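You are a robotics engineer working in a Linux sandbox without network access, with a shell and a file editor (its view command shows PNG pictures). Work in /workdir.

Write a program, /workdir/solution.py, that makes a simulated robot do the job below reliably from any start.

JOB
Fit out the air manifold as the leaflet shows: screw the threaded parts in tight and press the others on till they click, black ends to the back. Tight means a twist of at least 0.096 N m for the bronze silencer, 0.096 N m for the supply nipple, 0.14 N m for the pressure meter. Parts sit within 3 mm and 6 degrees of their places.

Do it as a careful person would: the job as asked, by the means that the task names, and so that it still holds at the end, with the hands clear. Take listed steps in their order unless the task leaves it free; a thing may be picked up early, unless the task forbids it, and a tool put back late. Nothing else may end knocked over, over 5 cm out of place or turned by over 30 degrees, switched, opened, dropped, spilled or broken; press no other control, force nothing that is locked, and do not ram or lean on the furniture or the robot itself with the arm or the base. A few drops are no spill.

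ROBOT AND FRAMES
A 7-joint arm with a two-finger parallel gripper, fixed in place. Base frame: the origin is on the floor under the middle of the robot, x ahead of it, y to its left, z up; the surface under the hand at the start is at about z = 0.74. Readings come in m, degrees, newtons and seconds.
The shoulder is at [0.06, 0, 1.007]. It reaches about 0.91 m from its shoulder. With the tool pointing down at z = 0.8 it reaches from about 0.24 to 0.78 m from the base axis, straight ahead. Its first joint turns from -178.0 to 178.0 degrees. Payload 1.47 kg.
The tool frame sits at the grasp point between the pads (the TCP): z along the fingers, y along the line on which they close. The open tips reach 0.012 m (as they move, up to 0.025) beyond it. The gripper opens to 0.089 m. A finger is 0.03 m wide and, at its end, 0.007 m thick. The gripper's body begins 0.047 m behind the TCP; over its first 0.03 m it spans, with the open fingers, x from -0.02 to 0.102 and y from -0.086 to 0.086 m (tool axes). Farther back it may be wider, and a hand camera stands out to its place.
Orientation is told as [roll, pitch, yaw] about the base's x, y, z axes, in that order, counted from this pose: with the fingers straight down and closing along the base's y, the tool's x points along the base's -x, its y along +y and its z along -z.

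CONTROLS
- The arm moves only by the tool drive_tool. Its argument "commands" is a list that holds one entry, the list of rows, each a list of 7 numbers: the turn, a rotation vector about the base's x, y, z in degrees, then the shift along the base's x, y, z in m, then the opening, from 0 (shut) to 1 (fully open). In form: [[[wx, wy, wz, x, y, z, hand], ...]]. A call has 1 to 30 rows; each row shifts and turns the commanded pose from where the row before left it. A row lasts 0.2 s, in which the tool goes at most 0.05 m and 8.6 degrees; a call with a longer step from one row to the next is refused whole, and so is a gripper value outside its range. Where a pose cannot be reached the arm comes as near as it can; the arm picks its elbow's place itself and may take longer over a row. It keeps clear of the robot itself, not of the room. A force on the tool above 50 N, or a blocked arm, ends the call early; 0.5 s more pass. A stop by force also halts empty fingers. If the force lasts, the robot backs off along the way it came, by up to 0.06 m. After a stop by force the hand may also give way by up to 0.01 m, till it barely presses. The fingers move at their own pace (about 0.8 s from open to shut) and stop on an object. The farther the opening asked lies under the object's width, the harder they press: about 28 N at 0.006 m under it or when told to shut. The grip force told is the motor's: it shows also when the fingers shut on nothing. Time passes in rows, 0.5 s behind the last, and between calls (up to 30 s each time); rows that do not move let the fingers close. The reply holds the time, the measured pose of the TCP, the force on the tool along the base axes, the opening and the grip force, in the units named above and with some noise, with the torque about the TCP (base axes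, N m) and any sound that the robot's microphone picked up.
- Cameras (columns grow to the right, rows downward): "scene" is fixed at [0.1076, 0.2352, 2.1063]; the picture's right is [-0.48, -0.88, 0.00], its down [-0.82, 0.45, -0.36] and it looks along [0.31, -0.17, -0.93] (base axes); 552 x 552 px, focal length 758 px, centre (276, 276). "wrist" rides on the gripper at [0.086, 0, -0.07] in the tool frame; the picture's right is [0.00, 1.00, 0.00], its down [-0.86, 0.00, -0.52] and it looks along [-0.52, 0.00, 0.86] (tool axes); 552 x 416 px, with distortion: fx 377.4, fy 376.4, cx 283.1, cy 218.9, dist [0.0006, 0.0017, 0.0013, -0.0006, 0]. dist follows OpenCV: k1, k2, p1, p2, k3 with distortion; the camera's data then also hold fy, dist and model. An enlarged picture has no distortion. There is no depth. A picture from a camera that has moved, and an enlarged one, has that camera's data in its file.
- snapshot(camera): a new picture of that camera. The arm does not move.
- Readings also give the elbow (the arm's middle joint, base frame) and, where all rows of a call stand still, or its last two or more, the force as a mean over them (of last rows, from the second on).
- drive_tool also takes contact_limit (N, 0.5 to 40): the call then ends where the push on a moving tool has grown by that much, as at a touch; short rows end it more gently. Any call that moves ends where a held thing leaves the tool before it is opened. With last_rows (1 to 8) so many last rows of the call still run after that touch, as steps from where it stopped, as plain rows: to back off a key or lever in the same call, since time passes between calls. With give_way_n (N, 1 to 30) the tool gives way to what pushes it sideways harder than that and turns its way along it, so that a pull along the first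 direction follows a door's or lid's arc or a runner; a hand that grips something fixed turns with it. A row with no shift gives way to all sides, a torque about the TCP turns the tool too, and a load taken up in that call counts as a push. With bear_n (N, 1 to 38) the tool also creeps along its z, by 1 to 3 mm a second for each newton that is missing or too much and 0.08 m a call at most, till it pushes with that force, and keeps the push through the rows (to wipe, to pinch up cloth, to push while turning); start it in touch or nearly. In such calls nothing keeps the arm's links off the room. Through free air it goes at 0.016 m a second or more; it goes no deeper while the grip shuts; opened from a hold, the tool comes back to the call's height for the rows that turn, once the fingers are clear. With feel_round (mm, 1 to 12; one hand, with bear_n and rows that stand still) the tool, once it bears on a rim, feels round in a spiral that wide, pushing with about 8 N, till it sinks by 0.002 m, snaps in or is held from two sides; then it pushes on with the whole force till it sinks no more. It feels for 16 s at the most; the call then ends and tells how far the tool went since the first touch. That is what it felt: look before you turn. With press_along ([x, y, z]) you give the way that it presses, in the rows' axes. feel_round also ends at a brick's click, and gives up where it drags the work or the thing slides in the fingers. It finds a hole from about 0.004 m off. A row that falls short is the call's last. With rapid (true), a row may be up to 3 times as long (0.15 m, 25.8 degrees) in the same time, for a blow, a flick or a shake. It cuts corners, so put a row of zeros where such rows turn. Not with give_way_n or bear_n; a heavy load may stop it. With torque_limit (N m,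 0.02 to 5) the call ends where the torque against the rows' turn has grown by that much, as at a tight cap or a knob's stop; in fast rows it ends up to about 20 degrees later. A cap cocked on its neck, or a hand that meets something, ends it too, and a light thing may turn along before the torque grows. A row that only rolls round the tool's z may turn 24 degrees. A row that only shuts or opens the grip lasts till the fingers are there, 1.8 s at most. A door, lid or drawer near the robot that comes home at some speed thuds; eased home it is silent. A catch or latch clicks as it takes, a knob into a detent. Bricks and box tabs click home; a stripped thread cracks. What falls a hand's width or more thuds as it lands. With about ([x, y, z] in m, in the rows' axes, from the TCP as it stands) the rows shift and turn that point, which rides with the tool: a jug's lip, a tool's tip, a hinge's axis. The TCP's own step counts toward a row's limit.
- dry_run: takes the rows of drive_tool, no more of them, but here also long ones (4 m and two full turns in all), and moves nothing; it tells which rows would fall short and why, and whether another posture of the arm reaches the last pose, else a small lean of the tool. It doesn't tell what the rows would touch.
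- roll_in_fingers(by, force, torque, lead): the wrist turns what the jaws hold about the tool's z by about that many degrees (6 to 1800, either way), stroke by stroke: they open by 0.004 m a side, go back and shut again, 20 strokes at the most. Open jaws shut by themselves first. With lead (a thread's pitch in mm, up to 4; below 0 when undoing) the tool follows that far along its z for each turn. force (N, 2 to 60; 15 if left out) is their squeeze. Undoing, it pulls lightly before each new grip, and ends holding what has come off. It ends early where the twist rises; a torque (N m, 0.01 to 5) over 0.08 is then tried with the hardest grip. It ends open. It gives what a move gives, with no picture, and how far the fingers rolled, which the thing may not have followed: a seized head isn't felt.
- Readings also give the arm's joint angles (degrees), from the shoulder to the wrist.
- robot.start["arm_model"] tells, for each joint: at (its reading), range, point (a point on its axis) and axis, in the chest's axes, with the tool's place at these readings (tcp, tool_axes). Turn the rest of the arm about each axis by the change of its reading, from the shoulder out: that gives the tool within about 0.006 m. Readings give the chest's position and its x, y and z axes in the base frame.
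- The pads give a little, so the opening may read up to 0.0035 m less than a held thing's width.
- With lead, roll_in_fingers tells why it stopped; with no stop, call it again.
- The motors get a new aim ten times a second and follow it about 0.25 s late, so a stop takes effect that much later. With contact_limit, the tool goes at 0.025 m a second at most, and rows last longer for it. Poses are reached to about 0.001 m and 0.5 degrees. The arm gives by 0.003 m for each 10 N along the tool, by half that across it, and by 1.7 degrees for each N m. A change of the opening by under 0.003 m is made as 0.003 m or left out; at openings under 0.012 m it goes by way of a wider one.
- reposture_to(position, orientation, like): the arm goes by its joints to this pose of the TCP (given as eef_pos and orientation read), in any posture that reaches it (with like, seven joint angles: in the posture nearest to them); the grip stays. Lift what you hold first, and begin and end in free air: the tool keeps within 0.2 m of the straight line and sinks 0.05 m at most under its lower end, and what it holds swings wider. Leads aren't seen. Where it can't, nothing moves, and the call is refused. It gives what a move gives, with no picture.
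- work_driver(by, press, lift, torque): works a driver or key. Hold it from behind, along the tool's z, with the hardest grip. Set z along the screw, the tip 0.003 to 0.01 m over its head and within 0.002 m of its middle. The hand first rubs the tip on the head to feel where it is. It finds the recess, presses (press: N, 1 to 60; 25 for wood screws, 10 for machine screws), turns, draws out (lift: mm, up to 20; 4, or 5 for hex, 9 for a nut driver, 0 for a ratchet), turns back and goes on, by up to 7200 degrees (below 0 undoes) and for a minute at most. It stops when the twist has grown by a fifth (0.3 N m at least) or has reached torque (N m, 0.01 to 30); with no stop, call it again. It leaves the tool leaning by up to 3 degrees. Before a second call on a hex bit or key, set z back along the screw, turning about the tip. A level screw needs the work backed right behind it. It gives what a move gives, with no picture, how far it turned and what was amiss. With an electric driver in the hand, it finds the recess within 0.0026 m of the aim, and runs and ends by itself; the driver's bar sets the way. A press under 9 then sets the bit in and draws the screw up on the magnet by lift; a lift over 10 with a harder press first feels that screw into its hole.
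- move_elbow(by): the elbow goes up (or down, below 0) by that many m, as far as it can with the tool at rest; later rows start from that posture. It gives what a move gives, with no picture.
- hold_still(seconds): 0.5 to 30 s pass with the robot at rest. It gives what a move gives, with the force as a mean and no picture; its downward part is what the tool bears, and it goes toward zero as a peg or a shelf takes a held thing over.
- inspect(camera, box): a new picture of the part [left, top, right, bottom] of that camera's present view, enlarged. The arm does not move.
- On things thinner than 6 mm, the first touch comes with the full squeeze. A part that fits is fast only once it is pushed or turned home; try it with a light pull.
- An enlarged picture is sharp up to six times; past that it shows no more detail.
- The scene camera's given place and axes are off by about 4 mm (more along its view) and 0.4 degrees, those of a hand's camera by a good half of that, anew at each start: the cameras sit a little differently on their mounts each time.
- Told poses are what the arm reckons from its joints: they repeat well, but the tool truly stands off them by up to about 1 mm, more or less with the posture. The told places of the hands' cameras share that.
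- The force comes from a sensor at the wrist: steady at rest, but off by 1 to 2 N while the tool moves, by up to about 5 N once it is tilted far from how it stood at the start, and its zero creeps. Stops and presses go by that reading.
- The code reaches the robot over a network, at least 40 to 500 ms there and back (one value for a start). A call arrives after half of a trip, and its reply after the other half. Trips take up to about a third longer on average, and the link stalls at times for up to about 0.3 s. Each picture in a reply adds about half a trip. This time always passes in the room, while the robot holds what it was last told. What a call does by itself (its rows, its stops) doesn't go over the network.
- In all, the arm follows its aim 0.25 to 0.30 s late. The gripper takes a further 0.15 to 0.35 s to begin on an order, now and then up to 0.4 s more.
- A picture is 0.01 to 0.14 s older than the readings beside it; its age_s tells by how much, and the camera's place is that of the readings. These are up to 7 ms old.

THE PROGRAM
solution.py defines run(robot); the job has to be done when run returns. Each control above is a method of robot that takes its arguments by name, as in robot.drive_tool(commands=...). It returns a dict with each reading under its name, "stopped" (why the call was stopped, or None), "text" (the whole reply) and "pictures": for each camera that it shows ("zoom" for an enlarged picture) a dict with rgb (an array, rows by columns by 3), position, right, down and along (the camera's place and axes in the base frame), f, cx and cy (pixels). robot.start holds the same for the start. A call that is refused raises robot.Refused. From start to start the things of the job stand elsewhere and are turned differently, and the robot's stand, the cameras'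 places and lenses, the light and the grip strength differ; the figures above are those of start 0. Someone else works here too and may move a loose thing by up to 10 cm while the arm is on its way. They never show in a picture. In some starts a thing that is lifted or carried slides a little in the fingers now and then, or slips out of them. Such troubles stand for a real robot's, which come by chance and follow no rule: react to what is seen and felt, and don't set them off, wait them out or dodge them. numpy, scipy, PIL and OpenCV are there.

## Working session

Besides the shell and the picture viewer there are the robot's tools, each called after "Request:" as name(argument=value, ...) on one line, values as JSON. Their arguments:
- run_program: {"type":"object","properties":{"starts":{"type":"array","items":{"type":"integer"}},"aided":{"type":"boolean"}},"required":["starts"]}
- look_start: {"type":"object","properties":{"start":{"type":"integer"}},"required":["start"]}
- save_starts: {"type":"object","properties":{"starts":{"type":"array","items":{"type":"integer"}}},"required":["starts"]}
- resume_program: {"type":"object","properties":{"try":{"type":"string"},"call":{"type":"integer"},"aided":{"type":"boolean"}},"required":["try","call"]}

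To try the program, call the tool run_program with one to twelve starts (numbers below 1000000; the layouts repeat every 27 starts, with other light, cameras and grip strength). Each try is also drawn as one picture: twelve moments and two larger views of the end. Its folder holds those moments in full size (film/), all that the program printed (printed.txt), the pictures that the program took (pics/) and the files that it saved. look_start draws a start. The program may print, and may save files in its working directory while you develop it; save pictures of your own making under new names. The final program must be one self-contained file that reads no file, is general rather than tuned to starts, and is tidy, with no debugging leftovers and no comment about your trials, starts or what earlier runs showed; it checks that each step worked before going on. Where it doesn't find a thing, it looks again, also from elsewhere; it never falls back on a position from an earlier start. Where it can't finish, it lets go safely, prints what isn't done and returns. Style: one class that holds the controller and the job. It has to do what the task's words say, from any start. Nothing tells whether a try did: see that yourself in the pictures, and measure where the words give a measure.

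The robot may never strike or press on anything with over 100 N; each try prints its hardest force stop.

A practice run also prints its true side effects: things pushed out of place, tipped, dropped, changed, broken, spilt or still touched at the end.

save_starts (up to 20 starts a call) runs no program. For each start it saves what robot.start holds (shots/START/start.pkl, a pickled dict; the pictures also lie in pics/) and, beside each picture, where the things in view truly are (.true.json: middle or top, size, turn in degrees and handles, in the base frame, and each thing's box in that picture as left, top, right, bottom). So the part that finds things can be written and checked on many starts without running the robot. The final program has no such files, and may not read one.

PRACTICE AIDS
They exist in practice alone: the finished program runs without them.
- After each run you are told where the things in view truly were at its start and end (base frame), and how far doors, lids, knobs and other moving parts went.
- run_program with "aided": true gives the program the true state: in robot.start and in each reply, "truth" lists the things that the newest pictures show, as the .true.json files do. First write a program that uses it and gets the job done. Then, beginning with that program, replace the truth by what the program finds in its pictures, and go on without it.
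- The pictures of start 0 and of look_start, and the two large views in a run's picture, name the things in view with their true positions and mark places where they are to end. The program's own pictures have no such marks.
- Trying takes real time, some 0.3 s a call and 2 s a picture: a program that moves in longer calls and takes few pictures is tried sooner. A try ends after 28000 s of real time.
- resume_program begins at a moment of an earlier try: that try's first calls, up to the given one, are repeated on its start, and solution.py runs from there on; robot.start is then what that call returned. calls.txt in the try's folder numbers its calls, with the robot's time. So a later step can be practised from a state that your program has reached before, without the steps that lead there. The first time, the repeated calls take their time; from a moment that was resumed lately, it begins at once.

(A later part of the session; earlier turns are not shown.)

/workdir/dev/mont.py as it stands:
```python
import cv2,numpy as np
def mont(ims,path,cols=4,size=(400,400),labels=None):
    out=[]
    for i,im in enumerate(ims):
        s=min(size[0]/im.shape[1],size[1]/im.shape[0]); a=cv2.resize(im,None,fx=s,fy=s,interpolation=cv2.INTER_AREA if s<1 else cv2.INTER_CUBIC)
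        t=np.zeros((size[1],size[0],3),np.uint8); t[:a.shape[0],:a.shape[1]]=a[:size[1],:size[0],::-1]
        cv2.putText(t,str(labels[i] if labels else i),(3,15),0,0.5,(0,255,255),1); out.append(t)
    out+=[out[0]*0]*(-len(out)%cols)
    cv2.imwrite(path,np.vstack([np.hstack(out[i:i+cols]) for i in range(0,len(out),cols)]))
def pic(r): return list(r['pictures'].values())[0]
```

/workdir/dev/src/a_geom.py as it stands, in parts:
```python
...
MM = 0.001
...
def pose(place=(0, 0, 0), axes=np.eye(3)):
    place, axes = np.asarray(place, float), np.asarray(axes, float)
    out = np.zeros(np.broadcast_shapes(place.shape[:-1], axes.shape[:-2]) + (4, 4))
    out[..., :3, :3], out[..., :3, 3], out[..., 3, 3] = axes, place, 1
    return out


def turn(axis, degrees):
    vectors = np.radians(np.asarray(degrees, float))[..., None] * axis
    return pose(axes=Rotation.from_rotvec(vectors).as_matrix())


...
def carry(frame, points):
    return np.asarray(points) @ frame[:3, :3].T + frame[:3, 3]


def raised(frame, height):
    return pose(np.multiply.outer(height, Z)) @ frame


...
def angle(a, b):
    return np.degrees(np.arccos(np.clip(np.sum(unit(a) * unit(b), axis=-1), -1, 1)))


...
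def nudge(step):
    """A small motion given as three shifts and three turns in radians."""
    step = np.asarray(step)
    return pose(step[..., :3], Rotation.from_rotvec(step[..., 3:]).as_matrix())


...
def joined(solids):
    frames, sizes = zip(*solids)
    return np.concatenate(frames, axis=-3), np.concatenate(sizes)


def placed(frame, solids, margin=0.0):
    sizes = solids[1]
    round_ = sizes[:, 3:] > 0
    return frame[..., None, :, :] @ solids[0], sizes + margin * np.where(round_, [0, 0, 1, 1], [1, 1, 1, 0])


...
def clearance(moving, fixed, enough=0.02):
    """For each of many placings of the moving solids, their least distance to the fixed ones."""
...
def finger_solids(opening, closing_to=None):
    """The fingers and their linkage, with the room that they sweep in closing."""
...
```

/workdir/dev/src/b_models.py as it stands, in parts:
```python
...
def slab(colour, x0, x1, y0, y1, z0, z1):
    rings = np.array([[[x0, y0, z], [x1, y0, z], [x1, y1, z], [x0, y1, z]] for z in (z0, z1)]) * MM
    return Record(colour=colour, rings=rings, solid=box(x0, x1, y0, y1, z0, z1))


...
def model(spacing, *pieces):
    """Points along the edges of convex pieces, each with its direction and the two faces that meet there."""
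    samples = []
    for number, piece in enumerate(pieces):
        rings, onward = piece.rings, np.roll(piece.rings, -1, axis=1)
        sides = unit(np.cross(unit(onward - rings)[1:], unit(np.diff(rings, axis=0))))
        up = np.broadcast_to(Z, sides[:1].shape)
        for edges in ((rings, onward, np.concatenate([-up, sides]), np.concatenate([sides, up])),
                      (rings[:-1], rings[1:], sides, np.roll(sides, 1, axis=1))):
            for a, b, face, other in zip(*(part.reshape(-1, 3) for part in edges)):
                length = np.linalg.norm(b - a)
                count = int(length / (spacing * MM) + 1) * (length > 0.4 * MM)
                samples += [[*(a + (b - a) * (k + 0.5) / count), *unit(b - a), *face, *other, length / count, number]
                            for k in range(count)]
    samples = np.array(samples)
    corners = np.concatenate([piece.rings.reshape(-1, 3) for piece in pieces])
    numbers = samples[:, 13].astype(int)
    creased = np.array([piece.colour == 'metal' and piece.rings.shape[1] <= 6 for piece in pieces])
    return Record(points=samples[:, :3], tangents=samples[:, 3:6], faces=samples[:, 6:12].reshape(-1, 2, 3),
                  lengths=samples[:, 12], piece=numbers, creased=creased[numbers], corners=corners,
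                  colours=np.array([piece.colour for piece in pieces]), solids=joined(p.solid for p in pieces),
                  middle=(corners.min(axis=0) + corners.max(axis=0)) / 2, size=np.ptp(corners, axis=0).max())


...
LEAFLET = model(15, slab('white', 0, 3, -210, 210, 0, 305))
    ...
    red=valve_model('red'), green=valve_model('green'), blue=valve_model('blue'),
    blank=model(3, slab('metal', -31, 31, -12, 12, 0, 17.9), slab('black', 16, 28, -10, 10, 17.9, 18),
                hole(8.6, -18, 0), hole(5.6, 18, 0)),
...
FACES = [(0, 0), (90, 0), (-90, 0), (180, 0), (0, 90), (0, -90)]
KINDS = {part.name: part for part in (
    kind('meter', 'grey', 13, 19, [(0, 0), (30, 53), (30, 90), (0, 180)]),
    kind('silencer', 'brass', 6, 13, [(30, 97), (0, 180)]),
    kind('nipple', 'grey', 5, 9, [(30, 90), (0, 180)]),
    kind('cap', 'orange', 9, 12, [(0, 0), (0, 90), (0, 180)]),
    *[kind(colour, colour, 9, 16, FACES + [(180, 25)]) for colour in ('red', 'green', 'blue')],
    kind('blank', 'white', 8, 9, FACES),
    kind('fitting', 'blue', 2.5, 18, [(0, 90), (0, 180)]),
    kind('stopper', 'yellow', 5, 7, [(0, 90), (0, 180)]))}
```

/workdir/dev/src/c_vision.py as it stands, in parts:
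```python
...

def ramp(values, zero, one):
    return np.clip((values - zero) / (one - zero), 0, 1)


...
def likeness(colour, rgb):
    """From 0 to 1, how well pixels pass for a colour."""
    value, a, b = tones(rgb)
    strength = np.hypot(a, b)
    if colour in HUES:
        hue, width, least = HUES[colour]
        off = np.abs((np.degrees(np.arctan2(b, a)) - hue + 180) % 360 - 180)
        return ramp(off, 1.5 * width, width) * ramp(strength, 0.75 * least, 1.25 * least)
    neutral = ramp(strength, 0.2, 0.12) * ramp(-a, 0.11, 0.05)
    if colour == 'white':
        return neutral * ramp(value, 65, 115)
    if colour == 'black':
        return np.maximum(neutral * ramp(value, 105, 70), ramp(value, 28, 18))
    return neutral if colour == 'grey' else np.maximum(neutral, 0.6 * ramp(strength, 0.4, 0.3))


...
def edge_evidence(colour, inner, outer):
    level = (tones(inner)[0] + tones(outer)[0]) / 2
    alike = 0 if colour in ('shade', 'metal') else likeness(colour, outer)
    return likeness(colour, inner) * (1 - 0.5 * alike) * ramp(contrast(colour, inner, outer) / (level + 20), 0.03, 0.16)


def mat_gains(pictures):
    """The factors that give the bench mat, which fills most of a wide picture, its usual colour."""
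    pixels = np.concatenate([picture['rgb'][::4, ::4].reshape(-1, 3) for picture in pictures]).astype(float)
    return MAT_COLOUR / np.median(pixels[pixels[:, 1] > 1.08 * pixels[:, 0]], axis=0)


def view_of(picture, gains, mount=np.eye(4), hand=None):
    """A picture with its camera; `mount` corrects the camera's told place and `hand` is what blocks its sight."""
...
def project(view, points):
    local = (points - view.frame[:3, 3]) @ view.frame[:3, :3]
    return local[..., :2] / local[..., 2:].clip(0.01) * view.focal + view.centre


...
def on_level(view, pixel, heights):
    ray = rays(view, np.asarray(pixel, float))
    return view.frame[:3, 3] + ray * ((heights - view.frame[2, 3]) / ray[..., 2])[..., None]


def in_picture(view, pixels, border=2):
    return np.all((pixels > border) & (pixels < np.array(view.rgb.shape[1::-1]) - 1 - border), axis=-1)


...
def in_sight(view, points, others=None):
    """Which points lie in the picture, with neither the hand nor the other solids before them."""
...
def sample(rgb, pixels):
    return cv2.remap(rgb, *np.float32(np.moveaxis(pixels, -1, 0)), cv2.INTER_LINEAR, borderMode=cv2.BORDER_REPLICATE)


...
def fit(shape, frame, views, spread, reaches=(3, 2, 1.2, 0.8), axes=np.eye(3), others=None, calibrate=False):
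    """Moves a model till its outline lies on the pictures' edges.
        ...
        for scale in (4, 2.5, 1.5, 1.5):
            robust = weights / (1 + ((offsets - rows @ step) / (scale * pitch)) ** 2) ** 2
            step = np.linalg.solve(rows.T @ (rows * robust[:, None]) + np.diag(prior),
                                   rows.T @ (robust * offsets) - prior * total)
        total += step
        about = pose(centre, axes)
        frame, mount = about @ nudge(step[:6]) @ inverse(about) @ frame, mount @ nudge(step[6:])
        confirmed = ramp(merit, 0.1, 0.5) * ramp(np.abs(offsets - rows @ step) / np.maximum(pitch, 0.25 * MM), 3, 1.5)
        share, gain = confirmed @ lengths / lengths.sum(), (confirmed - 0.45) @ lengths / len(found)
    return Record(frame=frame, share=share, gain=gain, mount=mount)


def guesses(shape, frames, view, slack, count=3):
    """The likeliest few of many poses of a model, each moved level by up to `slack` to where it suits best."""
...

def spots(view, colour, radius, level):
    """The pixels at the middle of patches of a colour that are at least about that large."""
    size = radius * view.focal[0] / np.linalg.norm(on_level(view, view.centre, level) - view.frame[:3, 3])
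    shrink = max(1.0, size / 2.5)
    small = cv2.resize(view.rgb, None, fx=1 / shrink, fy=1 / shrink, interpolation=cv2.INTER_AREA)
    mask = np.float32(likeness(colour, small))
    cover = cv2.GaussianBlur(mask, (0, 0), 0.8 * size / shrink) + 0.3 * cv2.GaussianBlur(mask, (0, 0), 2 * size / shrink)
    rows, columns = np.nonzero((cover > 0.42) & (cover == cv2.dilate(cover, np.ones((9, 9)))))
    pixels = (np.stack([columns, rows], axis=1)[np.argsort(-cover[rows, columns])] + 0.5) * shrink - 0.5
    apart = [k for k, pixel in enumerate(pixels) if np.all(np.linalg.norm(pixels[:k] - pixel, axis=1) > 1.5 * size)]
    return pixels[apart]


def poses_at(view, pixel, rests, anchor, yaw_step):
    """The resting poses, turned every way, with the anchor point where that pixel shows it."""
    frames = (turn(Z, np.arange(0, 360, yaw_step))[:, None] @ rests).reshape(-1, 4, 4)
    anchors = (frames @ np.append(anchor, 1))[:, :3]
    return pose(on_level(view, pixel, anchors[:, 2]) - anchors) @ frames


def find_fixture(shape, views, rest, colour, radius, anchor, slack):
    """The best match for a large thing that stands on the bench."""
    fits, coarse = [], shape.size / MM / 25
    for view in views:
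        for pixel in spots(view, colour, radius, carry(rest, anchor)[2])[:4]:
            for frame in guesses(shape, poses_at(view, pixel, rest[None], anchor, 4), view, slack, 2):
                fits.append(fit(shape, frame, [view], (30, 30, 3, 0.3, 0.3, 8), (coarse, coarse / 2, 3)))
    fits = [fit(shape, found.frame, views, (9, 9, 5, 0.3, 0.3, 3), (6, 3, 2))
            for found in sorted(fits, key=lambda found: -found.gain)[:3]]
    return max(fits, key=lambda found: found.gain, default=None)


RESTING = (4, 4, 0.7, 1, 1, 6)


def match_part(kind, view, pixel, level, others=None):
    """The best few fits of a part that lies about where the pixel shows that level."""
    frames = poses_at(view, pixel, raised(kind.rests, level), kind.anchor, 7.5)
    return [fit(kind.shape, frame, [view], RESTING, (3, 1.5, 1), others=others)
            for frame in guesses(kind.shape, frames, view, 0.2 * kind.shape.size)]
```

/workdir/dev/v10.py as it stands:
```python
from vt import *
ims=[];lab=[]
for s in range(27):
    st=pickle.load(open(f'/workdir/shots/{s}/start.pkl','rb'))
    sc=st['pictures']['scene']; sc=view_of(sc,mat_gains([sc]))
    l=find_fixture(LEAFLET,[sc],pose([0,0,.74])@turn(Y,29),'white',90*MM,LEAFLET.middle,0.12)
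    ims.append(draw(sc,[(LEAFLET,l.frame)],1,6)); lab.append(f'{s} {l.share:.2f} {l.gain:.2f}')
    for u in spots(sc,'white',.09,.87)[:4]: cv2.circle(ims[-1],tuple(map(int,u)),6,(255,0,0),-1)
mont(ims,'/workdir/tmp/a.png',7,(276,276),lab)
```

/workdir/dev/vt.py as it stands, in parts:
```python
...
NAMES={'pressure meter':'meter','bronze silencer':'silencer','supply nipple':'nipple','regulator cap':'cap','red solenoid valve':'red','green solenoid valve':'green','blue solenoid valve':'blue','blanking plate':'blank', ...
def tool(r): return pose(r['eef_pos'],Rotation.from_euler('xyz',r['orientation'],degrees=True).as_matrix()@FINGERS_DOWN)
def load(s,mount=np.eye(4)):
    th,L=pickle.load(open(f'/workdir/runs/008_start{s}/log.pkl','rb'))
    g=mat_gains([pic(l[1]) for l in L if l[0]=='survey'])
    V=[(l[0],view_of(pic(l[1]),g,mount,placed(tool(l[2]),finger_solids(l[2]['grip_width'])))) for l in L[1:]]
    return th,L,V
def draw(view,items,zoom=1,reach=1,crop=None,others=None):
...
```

View /workdir/tmp/a.png

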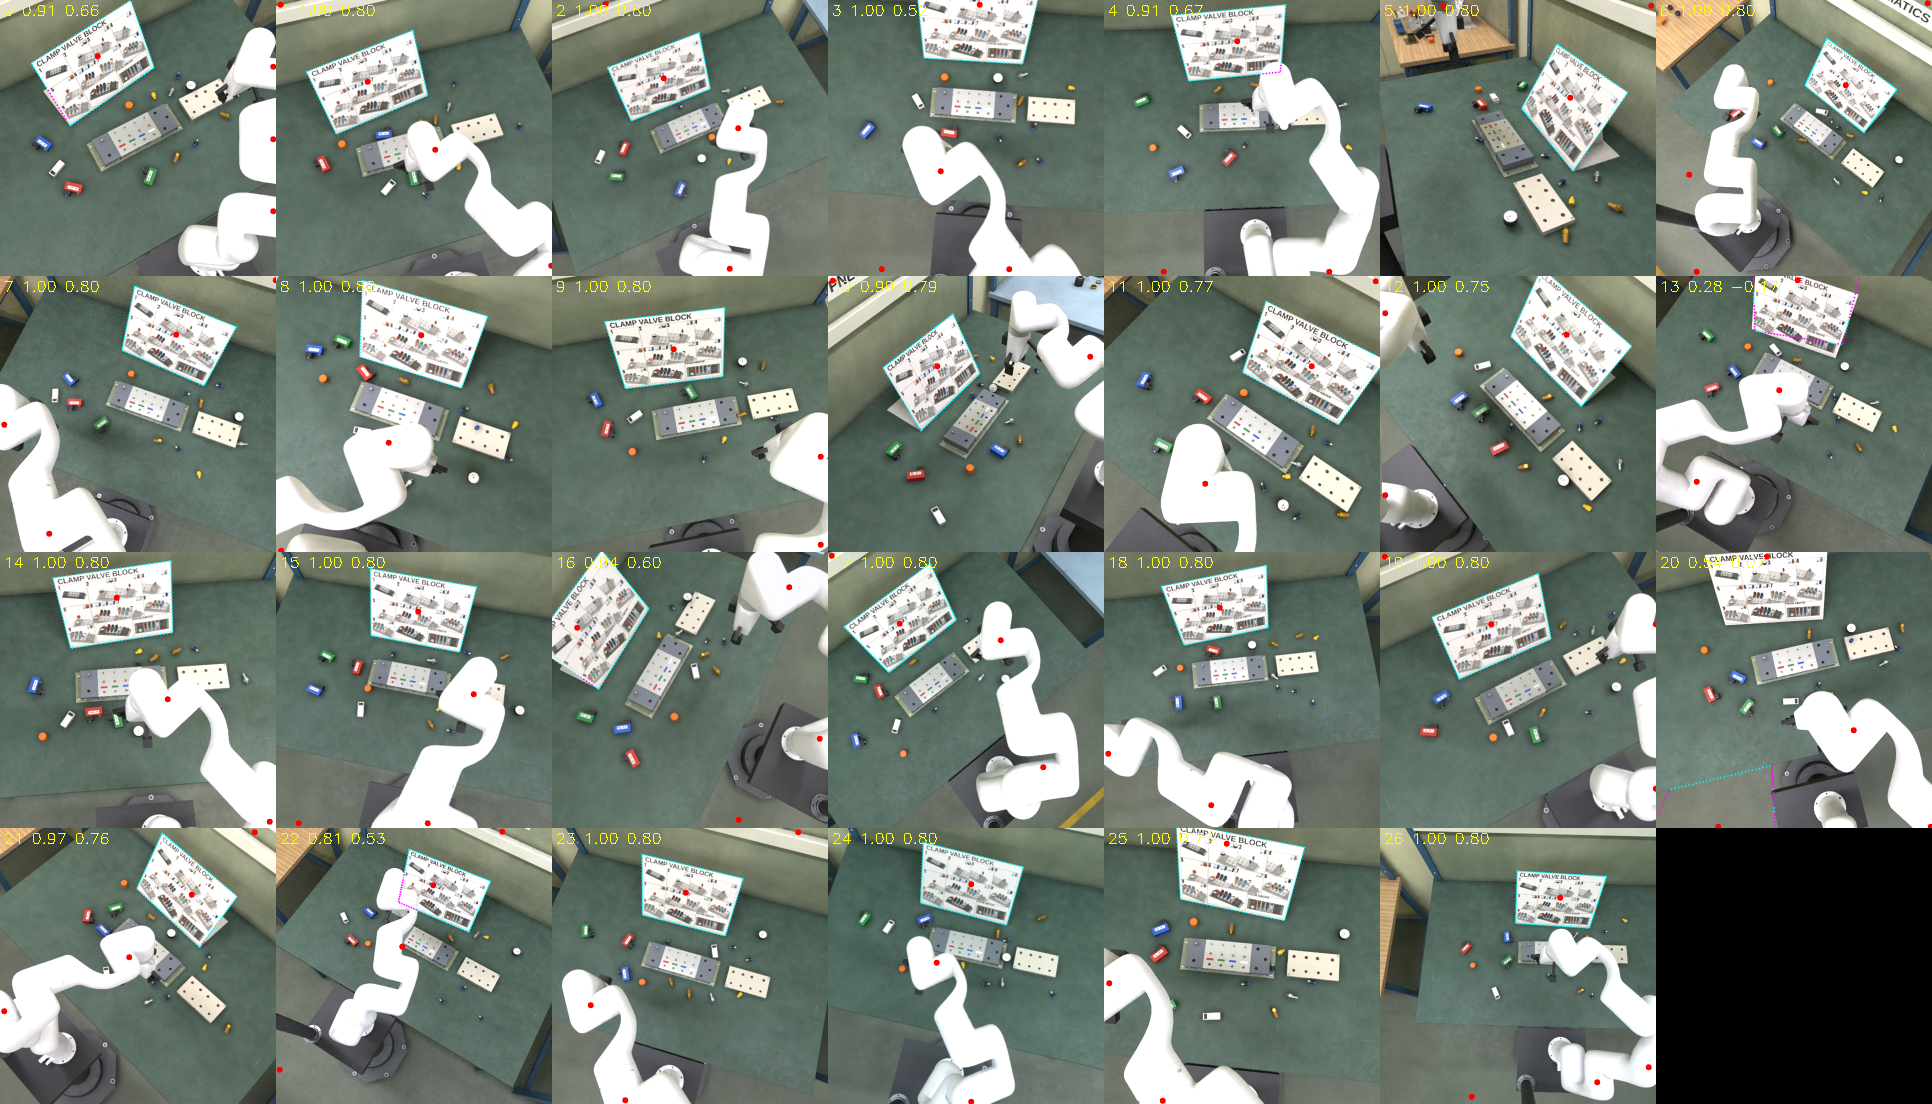

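```bash
cd /workdir/dev; python - <<'E'
p='src/c_vision.py'; s=open(p).read()
s=s.replace("""    cover = cv2.GaussianBlur(mask, (0, 0), 0.8 * size / shrink) + 0.3 * cv2.GaussianBlur(mask, (0, 0), 2 * size / shrink)
""","""    cover = sum(weight * cv2.GaussianBlur(mask, (0, 0), width * size / shrink, borderType=cv2.BORDER_CONSTANT)
                for weight, width in ((1, 0.8), (0.3, 2)))
""")
s=s.replace("(confirmed - 0.45) @ lengths / len(found)","(confirmed - 0.35) @ lengths")
a=s.index('def find_fixture(')
s=s[:a]+'''def find_fixture(shape, views, rest, colour, radius, anchor, slack):
    """The best match for a large thing that stands on the bench."""
    fits, coarse = [], shape.size / MM / 25
    for view in views:
        for pixel in spots(view, colour, radius, carry(rest, anchor)[2])[:5]:
            if within_reach(on_level(view, pixel, carry(rest, anchor)[2]), 1.2):
                rough = guesses(shape, poses_at(view, pixel, rest[None], anchor, 4), view, slack, 1)[0]
                frames = poses_at(view, project(view, carry(rough, anchor)), rest[None], anchor, 4)
                fits += [fit(shape, frame, [view], (30, 30, 3, 0.3, 0.3, 8), (coarse, coarse / 2, 3))
                         for frame in guesses(shape, frames, view, slack / 3, 2)]
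    fits = [fit(shape, found.frame, views, (9, 9, 5, 0.3, 0.3, 3), (9, 6, 4))
            for found in sorted(fits, key=lambda found: -found.gain)[:4]]
    return max(fits, key=lambda found: found.gain, default=None)


def within_reach(point, distance=1.0):
    return point[0] > 0.15 and np.hypot(point[0], point[1]) < distance


def match_part(kind, view, pixel, level, others):
    """The best few fits of a part that rests on that level, about where the pixel shows it."""
    frames = poses_at(view, pixel, raised(kind.rests, level), kind.anchor, 7.5)
    return [fit(kind.shape, frame, [view], (4, 4, 1, 2, 2, 6), (3, 1.5, 1), others=others)
            for frame in guesses(kind.shape, frames, view, 0.28 * kind.shape.size)]


def find_parts(kinds, views, bench):
    """All the parts of these kinds that the pictures show on the bench, the surest first."""
    found = []
    for kind in kinds:
        sure = []
        for view in views:
            for pixel in spots(view, kind.colour, kind.radius, bench.level + 0.01):
                point = on_level(view, pixel, bench.level + 0.012)
                if (within_reach(point) and in_sight(view, point[None], bench.fixed)[0]
                        and all(np.linalg.norm(point - known) > 0.45 * kind.shape.size for known in sure)):
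                    best = max(match_part(kind, view, pixel, bench.level, bench.fixed), key=lambda match: match.gain)
                    found.append(Record(kind=kind, **vars(best)))
                    if best.share > 0.85 and best.gain > kind.shape.size:
                        sure.append(carry(best.frame, kind.shape.middle))
    return found


def distinct(found):
    """Of matches that claim the same room, the one that explains the most."""
    kept = []
    for match in sorted(found, key=lambda match: -match.gain):
        solids = placed(match.frame, match.kind.shape.solids)
        if all(clearance(solids, placed(other.frame, other.kind.shape.solids))[0] > -4 * MM for other in kept):
            kept.append(match)
    return kept
'''
open(p,'w').write(s)
E
sed -i 's/^mont.*//; s/^    ims.app.*/    print(s,round(l.share,2),end="; ")/; s/^    for u in.*//' v10.py; python v10.py; echo
cat > v11.py <<'E'
from vt import *
F=pickle.load(open('fix.pkl','rb')); ims=[];lab=[]; tr={}; fa={}
for s in S:
    m,h,l,mount=F[s]; th,L,V=load(s,mount); t0=time.time()
    sv=[v for t,v in V if t=='survey']
    sc=L[0][1]['pictures']['scene']; sc=view_of(sc,mat_gains([sc]))
    l=find_fixture(LEAFLET,[sc]+sv,pose([0,0,.74])@turn(Y,29),'white',90*MM,LEAFLET.middle,0.12); t1=time.time()
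    fixed=joined([placed(m,joined([box(-55,55,-158,152,-36,0),box(-62,62,-181,175,-36,-32)])),placed(h,box(-50,50,-96,96,-18,0)),placed(l.frame,box(-3,20,-215,215,0,310))])
    raw=find_parts(KINDS.values(),sv,Record(level=.74,fixed=fixed)); f=distinct([x for x in raw if x.share>.4])
    miss=[]
    for t in th:
        c=[x for x in f if x.kind.name==NAMES[t['name']] and np.linalg.norm(carry(x.frame,x.kind.shape.middle)-t['centre'])<.012]
        if c:
            c[0].ok=1; tr.setdefault(c[0].kind.name,[]).append((c[0].share,c[0].gain/c[0].kind.shape.size))
            if abs(angle(c[0].frame[:3,2],Z)-t['tilt'])>15: miss.append(('tilt',t['name'],t['tilt'],round(angle(c[0].frame[:3,2],Z))))
        else:
            miss.append((t['name'],t['tilt']))
            for v in sv:
                if in_sight(v,np.array([t['centre']]))[0]:
                    ims.append(cv2.getRectSubPix((v.rgb*1.3).clip(0,255).astype(np.uint8),(90,90),tuple(map(float,project(v,np.array(t['centre']))))));lab.append(f"{s} {t['name']}")
    print(s,f'{t1-t0:.1f} {time.time()-t1:.1f}s L {l.share:.2f}',len(raw),'miss',miss,'false',[f'{x.kind.name} {x.share:.2f} {x.gain/x.kind.shape.size:.2f} {x.frame[:2,3].round(2)}' for x in f if not hasattr(x,'ok')])
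for k,v in tr.items(): print(k,np.percentile(v,[0,10,50],axis=0).T.round(2).tolist())
mont(ims,'/workdir/tmp/a.png',8,(200,200),lab)
E
python v11.py | cut -c1-400
```

```text
0 0.91; 1 1.0; 2 1.0; 3 1.0; 4 0.91; 5 1.0; 6 1.0; 7 1.0; 8 1.0; 9 1.0; 10 0.99; 11 1.0; 12 1.0; 13 1.0; 14 1.0; 15 1.0; 16 0.94; 17 1.0; 18 1.0; 19 1.0; 20 1.0; 21 0.97; 22 0.81; 23 1.0; 24 1.0; 25 1.0; 26 1.0; 
1 0.3 7.5s L 0.64 149 miss [('hose fitting', 90), ('pressure meter', 0)] false ['blank 0.60 1.32 [ 0.59 -0.16]', 'blank 0.60 1.01 [ 0.21 -0.12]', 'blank 0.65 0.97 [ 0.37 -0.66]', 'nipple 0.67 1.24 [ 0.85 -0.24]', 'nipple 0.58 0.92 [0.15 0.22]', 'blank 0.57 0.49 [0.57 0.19]', 'blank 0.50 0.46 [0.2  0.23]', 'nipple 0.69 0.62 [0.21 0.15]', 'nipple 0.48 0.49 [0.66 0.22]', 'nipple 0.44 0.47 [0.22 0.09]
3 0.2 8.1s L 0.58 151 miss [('tilt', 'hose fitting', 90, 180)] false ['blank 0.66 1.68 [ 0.38 -0.61]', 'blue 0.58 0.89 [ 0.34 -0.6 ]', 'blank 0.62 0.78 [0.56 0.26]', 'blank 0.54 0.58 [ 0.16 -0.15]', 'nipple 0.52 0.58 [0.66 0.27]', 'blank 0.45 0.31 [0.19 0.24]', 'nipple 0.92 0.30 [ 0.58 -0.62]']
5 0.2 7.3s L 0.61 104 miss [] false ['blank 0.68 1.54 [ 0.75 -0.18]', 'blank 0.67 1.39 [0.5  0.19]', 'blank 0.53 0.85 [0.59 0.22]', 'blank 0.58 0.78 [ 0.71 -0.16]', 'blue 0.62 0.71 [ 0.3  -0.65]', 'nipple 0.58 0.91 [0.17 0.23]', 'nipple 0.83 0.63 [ 0.15 -0.28]', 'nipple 0.77 0.58 [ 0.7  -0.18]', 'blank 0.52 0.23 [ 0.76 -0.09]', 'nipple 0.45 0.18 [ 0.32 -0.71]']
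8 0.2 7.5s L 0.71 131 miss [('hose fitting', 0), ('supply nipple', 90)] false ['blank 0.81 1.33 [0.56 0.2 ]', 'blank 0.53 1.03 [ 0.39 -0.09]', 'blank 0.46 0.63 [0.21 0.05]', 'nipple 0.56 0.86 [0.22 0.18]', 'nipple 0.54 0.80 [0.67 0.22]', 'blank 0.45 0.53 [0.21 0.24]', 'blank 0.44 0.51 [0.23 0.38]', 'nipple 0.49 0.65 [ 0.6  -0.12]', 'nipple 0.86 0.64 [ 0.41 -0.67]', 'nipple 0.52 0.63 [ 0.68 -0.65]'
9 0.2 5.6s L 0.86 104 miss [('tilt', 'bronze silencer', 77, 96)] false ['blank 0.51 0.84 [0.19 0.25]', 'blank 0.49 0.69 [0.65 0.12]', 'blank 0.49 0.68 [ 0.2  -0.14]', 'nipple 0.48 0.66 [ 0.84 -0.29]', 'nipple 0.75 0.53 [0.19 0.28]', 'blank 0.93 0.36 [ 0.8  -0.17]', 'blank 0.43 0.32 [ 0.57 -0.2 ]', 'nipple 0.49 0.33 [0.58 0.11]']
10 0.2 5.9s L 0.63 121 miss [('green solenoid valve', 90)] false ['blank 0.88 1.95 [ 0.58 -0.13]', 'blank 0.72 1.66 [0.55 0.2 ]', 'blank 0.50 0.84 [0.21 0.24]', 'nipple 0.50 0.82 [0.8  0.33]', 'nipple 0.54 0.76 [0.22 0.18]', 'nipple 0.55 0.73 [0.78 0.36]', 'blank 0.46 0.47 [0.22 0.39]', 'nipple 0.52 0.66 [ 0.68 -0.65]', 'nipple 0.53 0.62 [0.67 0.22]', 'nipple 0.57 0.61 [ 0.42 -0.65]', 'silencer 0.
11 0.2 6.5s L 0.88 135 miss [('supply nipple', 89)] false ['blank 0.64 1.13 [0.57 0.21]', 'blank 0.57 0.93 [ 0.61 -0.17]', 'blank 0.47 0.60 [ 0.61 -0.13]', 'blue 0.53 0.49 [ 0.34 -0.65]', 'blank 0.48 0.43 [0.21 0.23]', 'blank 0.61 0.30 [0.58 0.18]', 'blank 0.46 0.28 [ 0.22 -0.7 ]', 'nipple 0.44 0.39 [0.22 0.19]', 'nipple 0.44 0.32 [0.67 0.22]']
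14 0.2 7.1s L 0.72 138 miss [] false ['blank 0.68 1.77 [ 0.38 -0.61]', 'blank 0.67 0.93 [0.56 0.26]', 'blank 0.46 0.60 [0.64 0.27]', 'blank 0.48 0.42 [0.2  0.23]', 'blue 0.46 0.33 [ 0.34 -0.63]', 'nipple 0.40 0.27 [0.22 0.19]', 'blank 0.43 0.15 [ 0.2  -0.13]']
17 0.2 5.7s L 0.86 109 miss [('tilt', 'blanking plate', 0, 178)] false ['blank 0.55 1.08 [0.16 0.26]', 'blank 0.73 0.99 [ 0.16 -0.14]', 'blank 0.64 0.76 [ 0.51 -0.13]', 'nipple 0.68 1.02 [0.17 0.22]', 'blank 0.48 0.52 [0.63 0.16]', 'blank 0.48 0.50 [0.55 0.17]', 'blank 0.49 0.39 [0.51 0.15]', 'nipple 0.47 0.40 [ 0.55 -0.17]', 'blank 0.49 0.22 [0.15 0.4 ]', 'nipple 0.84 0.26 [0.75 0.12]', 'nipple 0
23 0.2 6.6s L 0.64 128 miss [('supply nipple', 90)] false ['blank 0.65 1.62 [ 0.28 -0.61]', 'blank 0.67 1.46 [0.51 0.24]', 'blue 0.66 1.25 [ 0.31 -0.6 ]', 'blank 0.52 0.84 [0.59 0.27]', 'nipple 0.56 1.08 [ 0.82 -0.25]', 'blank 0.47 0.51 [ 0.44 -0.09]', 'blank 0.49 0.38 [0.16 0.24]', 'blank 0.45 0.32 [ 0.16 -0.16]', 'nipple 0.41 0.13 [ 0.7  -0.63]']
24 0.2 6.3s L 0.69 141 miss [('pressure meter', 0)] false ['blank 0.59 1.35 [ 0.62 -0.17]', 'blank 0.60 0.86 [ 0.6  -0.14]', 'blank 0.64 0.86 [0.55 0.21]', 'blank 0.63 0.68 [ 0.16 -0.15]', 'blank 0.53 0.52 [0.21 0.23]', 'nipple 0.48 0.47 [0.67 0.22]', 'nipple 0.42 0.40 [0.21 0.19]', 'nipple 0.42 0.36 [ 0.22 -0.05]']
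26 0.2 5.5s L 0.68 115 miss [('supply nipple', 90)] false ['blank 0.86 1.91 [ 0.66 -0.1 ]', 'blank 0.66 1.48 [0.52 0.19]', 'blank 0.57 0.77 [0.57 0.21]', 'blank 0.52 0.59 [ 0.16 -0.16]', 'blue 0.55 0.51 [ 0.3  -0.65]', 'nipple 0.84 0.64 [ 0.15 -0.3 ]', 'blank 0.51 0.42 [0.14 0.23]', 'nipple 0.60 0.54 [ 0.72 -0.15]', 'nipple 0.48 0.47 [0.62 0.22]', 'nipple 0.41 0.23 [ 0.63 -0.65]', 'fitting 0.90 0.
red [[0.86, 0.88, 0.9], [2.33, 2.58, 3.68]]
green [[0.69, 0.76, 0.87], [2.36, 2.55, 3.08]]
blue [[0.78, 0.82, 0.88], [2.97, 2.98, 3.23]]
blank [[0.86, 0.87, 0.93], [1.2, 1.61, 3.28]]
fitting [[0.66, 0.72, 0.78], [1.38, 1.73, 1.99]]
stopper [[0.98, 0.99, 1.0], [1.4, 1.54, 2.29]]
silencer [[0.77, 0.8, 0.91], [1.01, 1.05, 1.62]]
nipple [[0.55, 0.6, 0.66], [1.02, 1.29, 1.61]]
cap [[0.93, 0.96, 1.0], [1.15, 1.64, 2.9]]
meter [[0.51, 0.56, 0.62], [1.12, 1.43, 1.84]]
```

```bash
cd /workdir/dev; python - <<'E'
p='src/b_models.py'; s=open(p).read()
s=s.replace("blank=model(3, slab('metal'","blank=model(3, slab('grey'").replace("piece.colour == 'metal' and","piece.colour in ('metal', 'grey') and")
s=s.replace("kind('meter', 'grey', 13, 19,","kind('meter', 'grey', 11, 19,").replace("kind('nipple', 'grey', 5, 9,","kind('nipple', 'grey', 4, 9,")
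a=s.index("KINDS = {")
s=s[:a]+'''KINDS = {part.name: part for part in (
    *[kind(colour, colour, 9, 16, FACES + [(180, 25)], count=1) for colour in ('red', 'green', 'blue')],
    kind('cap', 'orange', 9, 12, [(0, 0), (0, 90), (0, 180)], count=1),
    kind('silencer', 'brass', 6, 13, [(30, 97), (0, 180)], count=2),
    kind('stopper', 'yellow', 5, 7, [(0, 90), (0, 180)], count=1),
    kind('fitting', 'blue', 2.2, 18, [(0, 90), (0, 180)], count=3),
    kind('meter', 'grey', 11, 19, [(0, 0), (30, 53), (30, 90), (0, 180)], count=1),
    kind('blank', 'white', 8, 9, FACES, count=1),
    kind('nipple', 'grey', 4, 9, [(30, 90), (0, 180)], count=1))}
'''
open(p,'w').write(s)
p='src/c_vision.py'; s=open(p).read()
s=s.replace("colour in ('shade', 'metal')","colour in ('shade', 'metal', 'grey')")
s=s.replace("""    neutral = ramp(""","""    if colour == 'mat':
        return ramp(-a, 0.04, 0.08) * ramp(b, -0.08, -0.02)
    neutral = ramp(""")
a=s.index('def find_parts('); b=s.index('def distinct(')
s=s[:a]+'''def on_mat(view, point, others):
    """Whether what is seen round a point, the known things apart, is mostly the bench mat."""
    circle = point + turn(Z, np.arange(0, 360, 15))[:, :3, 0] * 0.045
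    circle = circle[in_sight(view, circle, others)]
    return len(circle) > 3 and likeness('mat', sample(view.rgb, project(view, circle)[None])).mean() > 0.7


def find_parts(kinds, views, level, others):
    """The parts of these kinds that the pictures show on the bench, apart from the known solids."""
    found, known = [], others
    for kind in kinds:
        matches = []
        for view in views:
            for pixel in spots(view, kind.colour, kind.radius, level + 0.01):
                point = on_level(view, pixel, level + 0.012)
                padded = placed(np.eye(4), known, 2 * MM)
                if within_reach(point) and in_sight(view, point[None], padded)[0] and on_mat(view, point, padded):
                    best = max(match_part(kind, view, pixel, level, others), key=lambda match: match.gain)
                    solids = placed(best.frame, kind.shape.solids)
                    if best.share > 0.45 and best.gain > 0.6 * kind.shape.size and clearance(solids, others)[0] > -6 * MM:
                        matches.append(Record(kind=kind, **vars(best)))
                        if best.share > 0.8 and best.gain > 1.4 * kind.shape.size:
                            known = joined([known, solids])
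        found += matches
    found = distinct(found)
    return [match for kind in kinds for match in [m for m in found if m.kind is kind][:kind.count]]


'''+s[b:]
open(p,'w').write(s)
E
sed -i 's/raw=find_parts.*/raw=f=find_parts(KINDS.values(),sv,.74,fixed)/' v11.py; python v11.py | cut -c1-300
```

```text
1 0.2 3.3s L 0.64 10 miss [('blue solenoid valve', 90), ('hose fitting', 90), ('hose fitting', 90), ('pressure meter', 0)] false ['fitting 0.50 0.71 [0.73 0.08]']
3 0.2 3.0s L 0.58 13 miss [('tilt', 'hose fitting', 90, 180)] false []
5 0.2 2.9s L 0.61 13 miss [] false []
8 0.2 2.9s L 0.71 12 miss [('hose fitting', 0)] false []
9 0.2 3.8s L 0.86 13 miss [('tilt', 'bronze silencer', 77, 96)] false []
10 0.2 3.6s L 0.63 12 miss [('green solenoid valve', 90)] false []
11 0.2 2.7s L 0.88 13 miss [] false []
14 0.2 3.3s L 0.72 13 miss [] false []
17 0.2 3.6s L 0.86 13 miss [] false []
23 0.2 3.8s L 0.64 13 miss [] false []
24 0.2 2.5s L 0.69 12 miss [('pressure meter', 0)] false []
26 0.2 2.8s L 0.68 13 miss [('supply nipple', 90)] false ['nipple 0.84 0.64 [ 0.15 -0.3 ]']
red [[0.81, 0.83, 0.9], [1.77, 2.35, 3.22]]
green [[0.69, 0.76, 0.84], [2.36, 2.55, 3.08]]
blank [[0.86, 0.87, 0.94], [1.47, 2.88, 3.3]]
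fitting [[0.66, 0.72, 0.78], [1.38, 1.73, 1.98]]
stopper [[0.98, 0.99, 1.0], [1.4, 1.54, 2.29]]
silencer [[0.77, 0.79, 0.87], [1.39, 1.48, 1.66]]
nipple [[0.49, 0.56, 0.64], [0.7, 1.07, 1.54]]
cap [[0.93, 0.96, 1.0], [1.53, 2.69, 2.94]]
blue [[0.81, 0.82, 0.89], [2.93, 2.97, 3.26]]
meter [[0.5, 0.56, 0.62], [1.04, 1.4, 1.79]]
```

View /workdir/tmp/a.png

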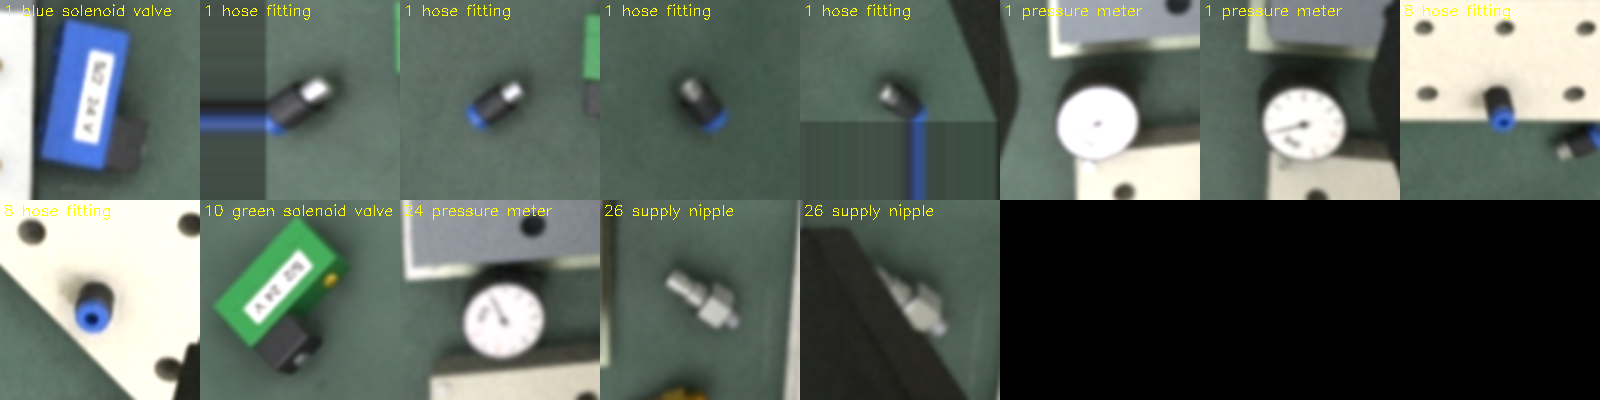

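```bash
cd /workdir/dev; python - <<'E'
p='src/c_vision.py'; s=open(p).read()
s=s.replace('''def spots(view, colour, radius, level):
    """The pixels at the middle of patches of a colour that are at least about that large."""''','''def spots(view, colour, radius, level, others=None):
    """The pixels at the middle of patches of a colour that are at least about that large, off the known solids."""''')
s=s.replace("""    mask = np.float32(likeness(colour, small))
""","""    mask = np.float32(likeness(colour, small))
    for frame, sizes in zip(*joined([solids for solids in (view.hand, others) if solids is not None] + [NOTHING])):
        corners = carry(frame, CUBE * (sizes[:3] + sizes[3] * np.array([0.9, 0.9, 0])))
        if np.any((corners - view.frame[:3, 3]) @ view.frame[:3, 2] > 0.02):
            cv2.fillConvexPoly(mask, cv2.convexHull(np.int32(project(view, corners) / shrink)), 0)
""")
a=s.index('def on_mat('); b=s.index('def distinct(')
s=s[:a]+'''def bench_outline(views, level):
    """The polygon round all that the pictures show of the bench mat."""
    points = []
    for view in views:
        mask = cv2.erode(np.uint8(likeness('mat', cv2.blur(view.rgb, (5, 5))) > 0.9), np.ones((7, 7)))
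        patches = cv2.findContours(mask, cv2.RETR_EXTERNAL, cv2.CHAIN_APPROX_SIMPLE)[0]
        if patches:
            points.append(on_level(view, max(patches, key=cv2.contourArea)[:, 0], level))
    return cv2.convexHull(np.float32(np.concatenate(points)[:, :2]))


def inside(polygon, point):
    return cv2.pointPolygonTest(polygon, (float(point[0]), float(point[1])), True)


def find_parts(kinds, views, level, bench, others):
    """The parts of these kinds that the pictures show on the bench, apart from the known solids."""
    found, known = [], placed(np.eye(4), others, 2 * MM)
    for kind in kinds:
        for view in views:
            masked = known
            for pixel in spots(view, kind.colour, kind.radius, level + 0.01, known):
                point = on_level(view, pixel, level + 0.012)
                if within_reach(point) and inside(bench, point) > 0.02 and (
                        masked is known or in_sight(view, point[None], known)[0]):
                    best = max(match_part(kind, view, pixel, level, others), key=lambda match: match.gain)
                    solids = placed(best.frame, kind.shape.solids)
                    if best.share > 0.45 and best.gain > 0.6 * kind.shape.size and clearance(solids, others)[0] > -6 * MM:
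                        found.append(Record(kind=kind, **vars(best)))
                        if best.share > 0.75 and best.gain > 1.4 * kind.shape.size:
                            known = joined([known, solids])
    found = distinct(found)
    return [match for kind in kinds for match in [m for m in found if m.kind is kind][:kind.count]]


'''+s[b:]
s=s.replace("""def ramp(""","""CUBE = np.array(np.meshgrid([-1, 1], [-1, 1], [-1, 1])).reshape(3, -1).T
NOTHING = np.zeros((0, 4, 4)), np.zeros((0, 4))


def ramp(""").replace("0.15))\n\n\nCUBE","0.15))\nCUBE")
open(p,'w').write(s)
E
sed -i 's/raw=f=find_parts.*/B=bench_outline([sc]+sv,.74); print("  bench",B[:,0].min(0).round(2),B[:,0].max(0).round(2),bench_outline(sv,.74)[:,0].max(0).round(2),m[:2,3].round(2),end=" ");raw=f=find_parts(KINDS.values(),sv,.74,B,fixed)/' v11.py; python v11.py | cut -c1-300 | head -12
```

```text
  bench [ 0.21 -0.82] [1.22 0.74] [1.22 0.74] [0.61 0.05] 1 0.3 4.4s L 0.64 11 miss [('hose fitting', 90), ('hose fitting', 90)] false []
  bench [ 0.22 -0.82] [1.18 0.78] [1.18 0.74] [0.62 0.1 ] 3 0.2 4.3s L 0.58 13 miss [('tilt', 'hose fitting', 90, 180)] false []
  bench [ 0.17 -0.8 ] [1.15 0.79] [1.15 0.75] [0.56 0.05] 5 0.2 5.3s L 0.61 13 miss [] false []
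  bench [ 0.22 -0.65] [1.06 0.75] [1.06 0.75] [0.62 0.05] 8 0.2 3.6s L 0.71 12 miss [('hose fitting', 0)] false []
  bench [ 0.22 -0.76] [1.06 0.65] [1.06 0.65] [ 0.62 -0.05] 9 0.2 3.7s L 0.86 13 miss [('tilt', 'bronze silencer', 77, 96)] false []
  bench [ 0.21 -0.65] [1.06 0.75] [1.06 0.75] [0.62 0.05] 10 0.2 2.7s L 0.63 12 miss [('green solenoid valve', 90)] false []
  bench [ 0.22 -0.66] [1.06 0.75] [1.06 0.75] [0.62 0.05] 11 0.2 3.4s L 0.88 13 miss [] false []
  bench [ 0.21 -0.82] [1.19 0.74] [1.19 0.74] [0.62 0.1 ] 14 0.3 4.0s L 0.72 13 miss [] false []
  bench [ 0.14 -0.87] [1.18 0.71] [1.18 0.7 ] [ 0.57 -0.  ] 17 0.2 4.0s L 0.86 13 miss [] false []
  bench [ 0.17 -0.61] [1.01 0.81] [1.01 0.74] [0.56 0.1 ] 23 0.2 3.4s L 0.64 13 miss [('supply nipple', 90)] false ['nipple 0.69 0.82 [0.38 0.09]']
  bench [-0.17 -0.81] [1.34 0.79] [1.18 0.74] [0.62 0.05] 24 0.2 7.4s L 0.69 13 miss [] false []
  bench [ 0.16 -0.67] [1.32 0.76] [1.01 0.74] [0.57 0.05] 26 0.3 3.6s L 0.68 13 miss [('supply nipple', 90)] false ['nipple 0.87 0.80 [0.46 0.1 ]']
```

```bash
cd /workdir/dev; cat > v12.py <<'E'
from vt import *
F=pickle.load(open('fix.pkl','rb')); ims=[];lab=[]
for s,n in ((23,'nipple'),(26,'nipple'),(10,'green'),(1,'fitting')):
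    m,h,l,mount=F[s]; th,L,V=load(s,mount)
    sv=[v for t,v in V if t=='survey']
    sc=L[0][1]['pictures']['scene']; sc=view_of(sc,mat_gains([sc]))
    l=find_fixture(LEAFLET,[sc]+sv,pose([0,0,.74])@turn(Y,29),'white',90*MM,LEAFLET.middle,0.12)
    fixed=joined([placed(m,joined([box(-55,55,-158,152,-36,0),box(-62,62,-181,175,-36,-32)])),placed(h,box(-50,50,-96,96,-18,0)),placed(l.frame,box(-3,20,-215,215,0,310))])
    k=KINDS[n]; pts=[np.array(t['centre']) for t in th if NAMES[t['name']]==n]+[np.array(p) for p in {23:[[.38,.09,.75]],26:[[.46,.1,.75]]}.get(s,[])]
    for P in pts:
      for v in sv:
        if not in_picture(v,project(v,P)): continue
        us=[u for u in spots(v,k.colour,k.radius,.75,fixed) if np.linalg.norm(u-project(v,P))<35]
        b=max([x for u in us for x in match_part(k,v,u,.74,fixed)],key=lambda x:x.gain,default=None)
        im=draw(v,[(k.shape,b.frame)] if b else [],4,1,others=fixed)
        for u in us: cv2.circle(im,tuple(map(int,u*4)),4,(255,0,0),-1)
        ims.append(cv2.getRectSubPix(im,(320,320),tuple(map(float,project(v,P)*4)))); lab.append(f'{s} '+(f'{b.share:.2f} {b.gain/k.shape.size:.2f}' if b else ''))
mont(ims,'/workdir/tmp/a.png',6,(320,320),lab)
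E
python v12.py
```

```text
(no output)
```

View /workdir/tmp/a.png

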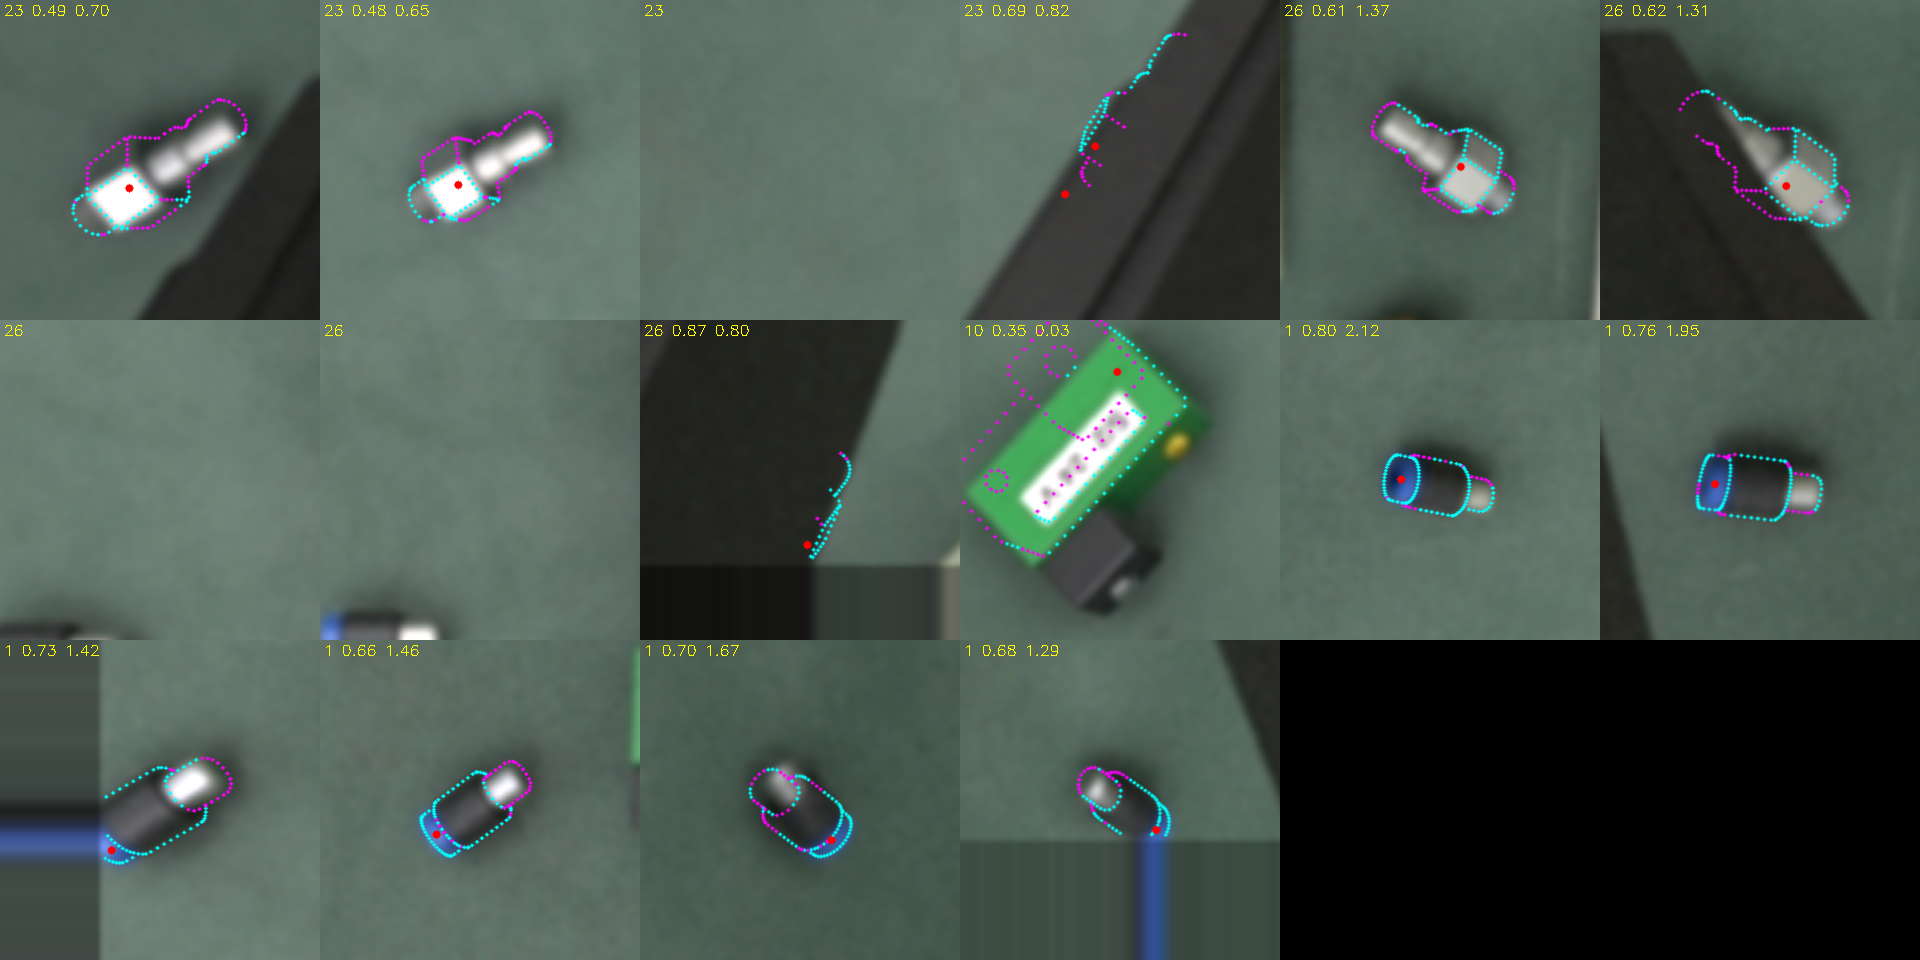

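```bash
cd /workdir/dev; cat > v13.py <<'E'
from vt import *
F=pickle.load(open('fix.pkl','rb')); ims=[]
def wire(v,solids,z=2):
    im=cv2.resize(((v.rgb/255).clip(0,1)**.55*290).clip(0,255).astype(np.uint8),None,fx=z,fy=z)
    for fr,sz in zip(*solids):
        c=carry(fr,CUBE*sz[:3])
        if ((c-v.frame[:3,3])@v.frame[:3,2]).min()<.01: continue
        u=(project(v,c)+.5)*z
        for i in range(8):
            for j in range(i):
                if np.abs(CUBE[i]-CUBE[j]).sum()==2: cv2.line(im,tuple(map(int,u[i])),tuple(map(int,u[j])),(255,255,0),1)
    return im
for s in (23,26):
    th,L,V=load(s,F[s][3]); v=V[0][1]; ims.append(wire(v,v.hand)[400:]); print(L[1][2]['grip_width'])
L=pickle.load(open('/workdir/runs/007_start0/log.pkl','rb')); cal=np.load('cal0.npy')
for i in (0,9,1):
    v=view_of(pic(L[i][1]),np.ones(3),nudge(cal),placed(tool(L[i][2]),finger_solids(L[i][2]['grip_width']))); ims.append(wire(v,v.hand)); print(L[i][2]['grip_width'])
mont(ims[:2],'/workdir/tmp/a.png',2,(960,376)); a=cv2.imread('/workdir/tmp/a.png')
mont(ims[2:],'/workdir/tmp/a.png',3,(640,482)); cv2.imwrite('/workdir/tmp/a.png',np.vstack([a,cv2.imread('/workdir/tmp/a.png')]))
E
python v13.py
```

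```text
0.0888
0.0888
0.0599
0.0296
0.0
```

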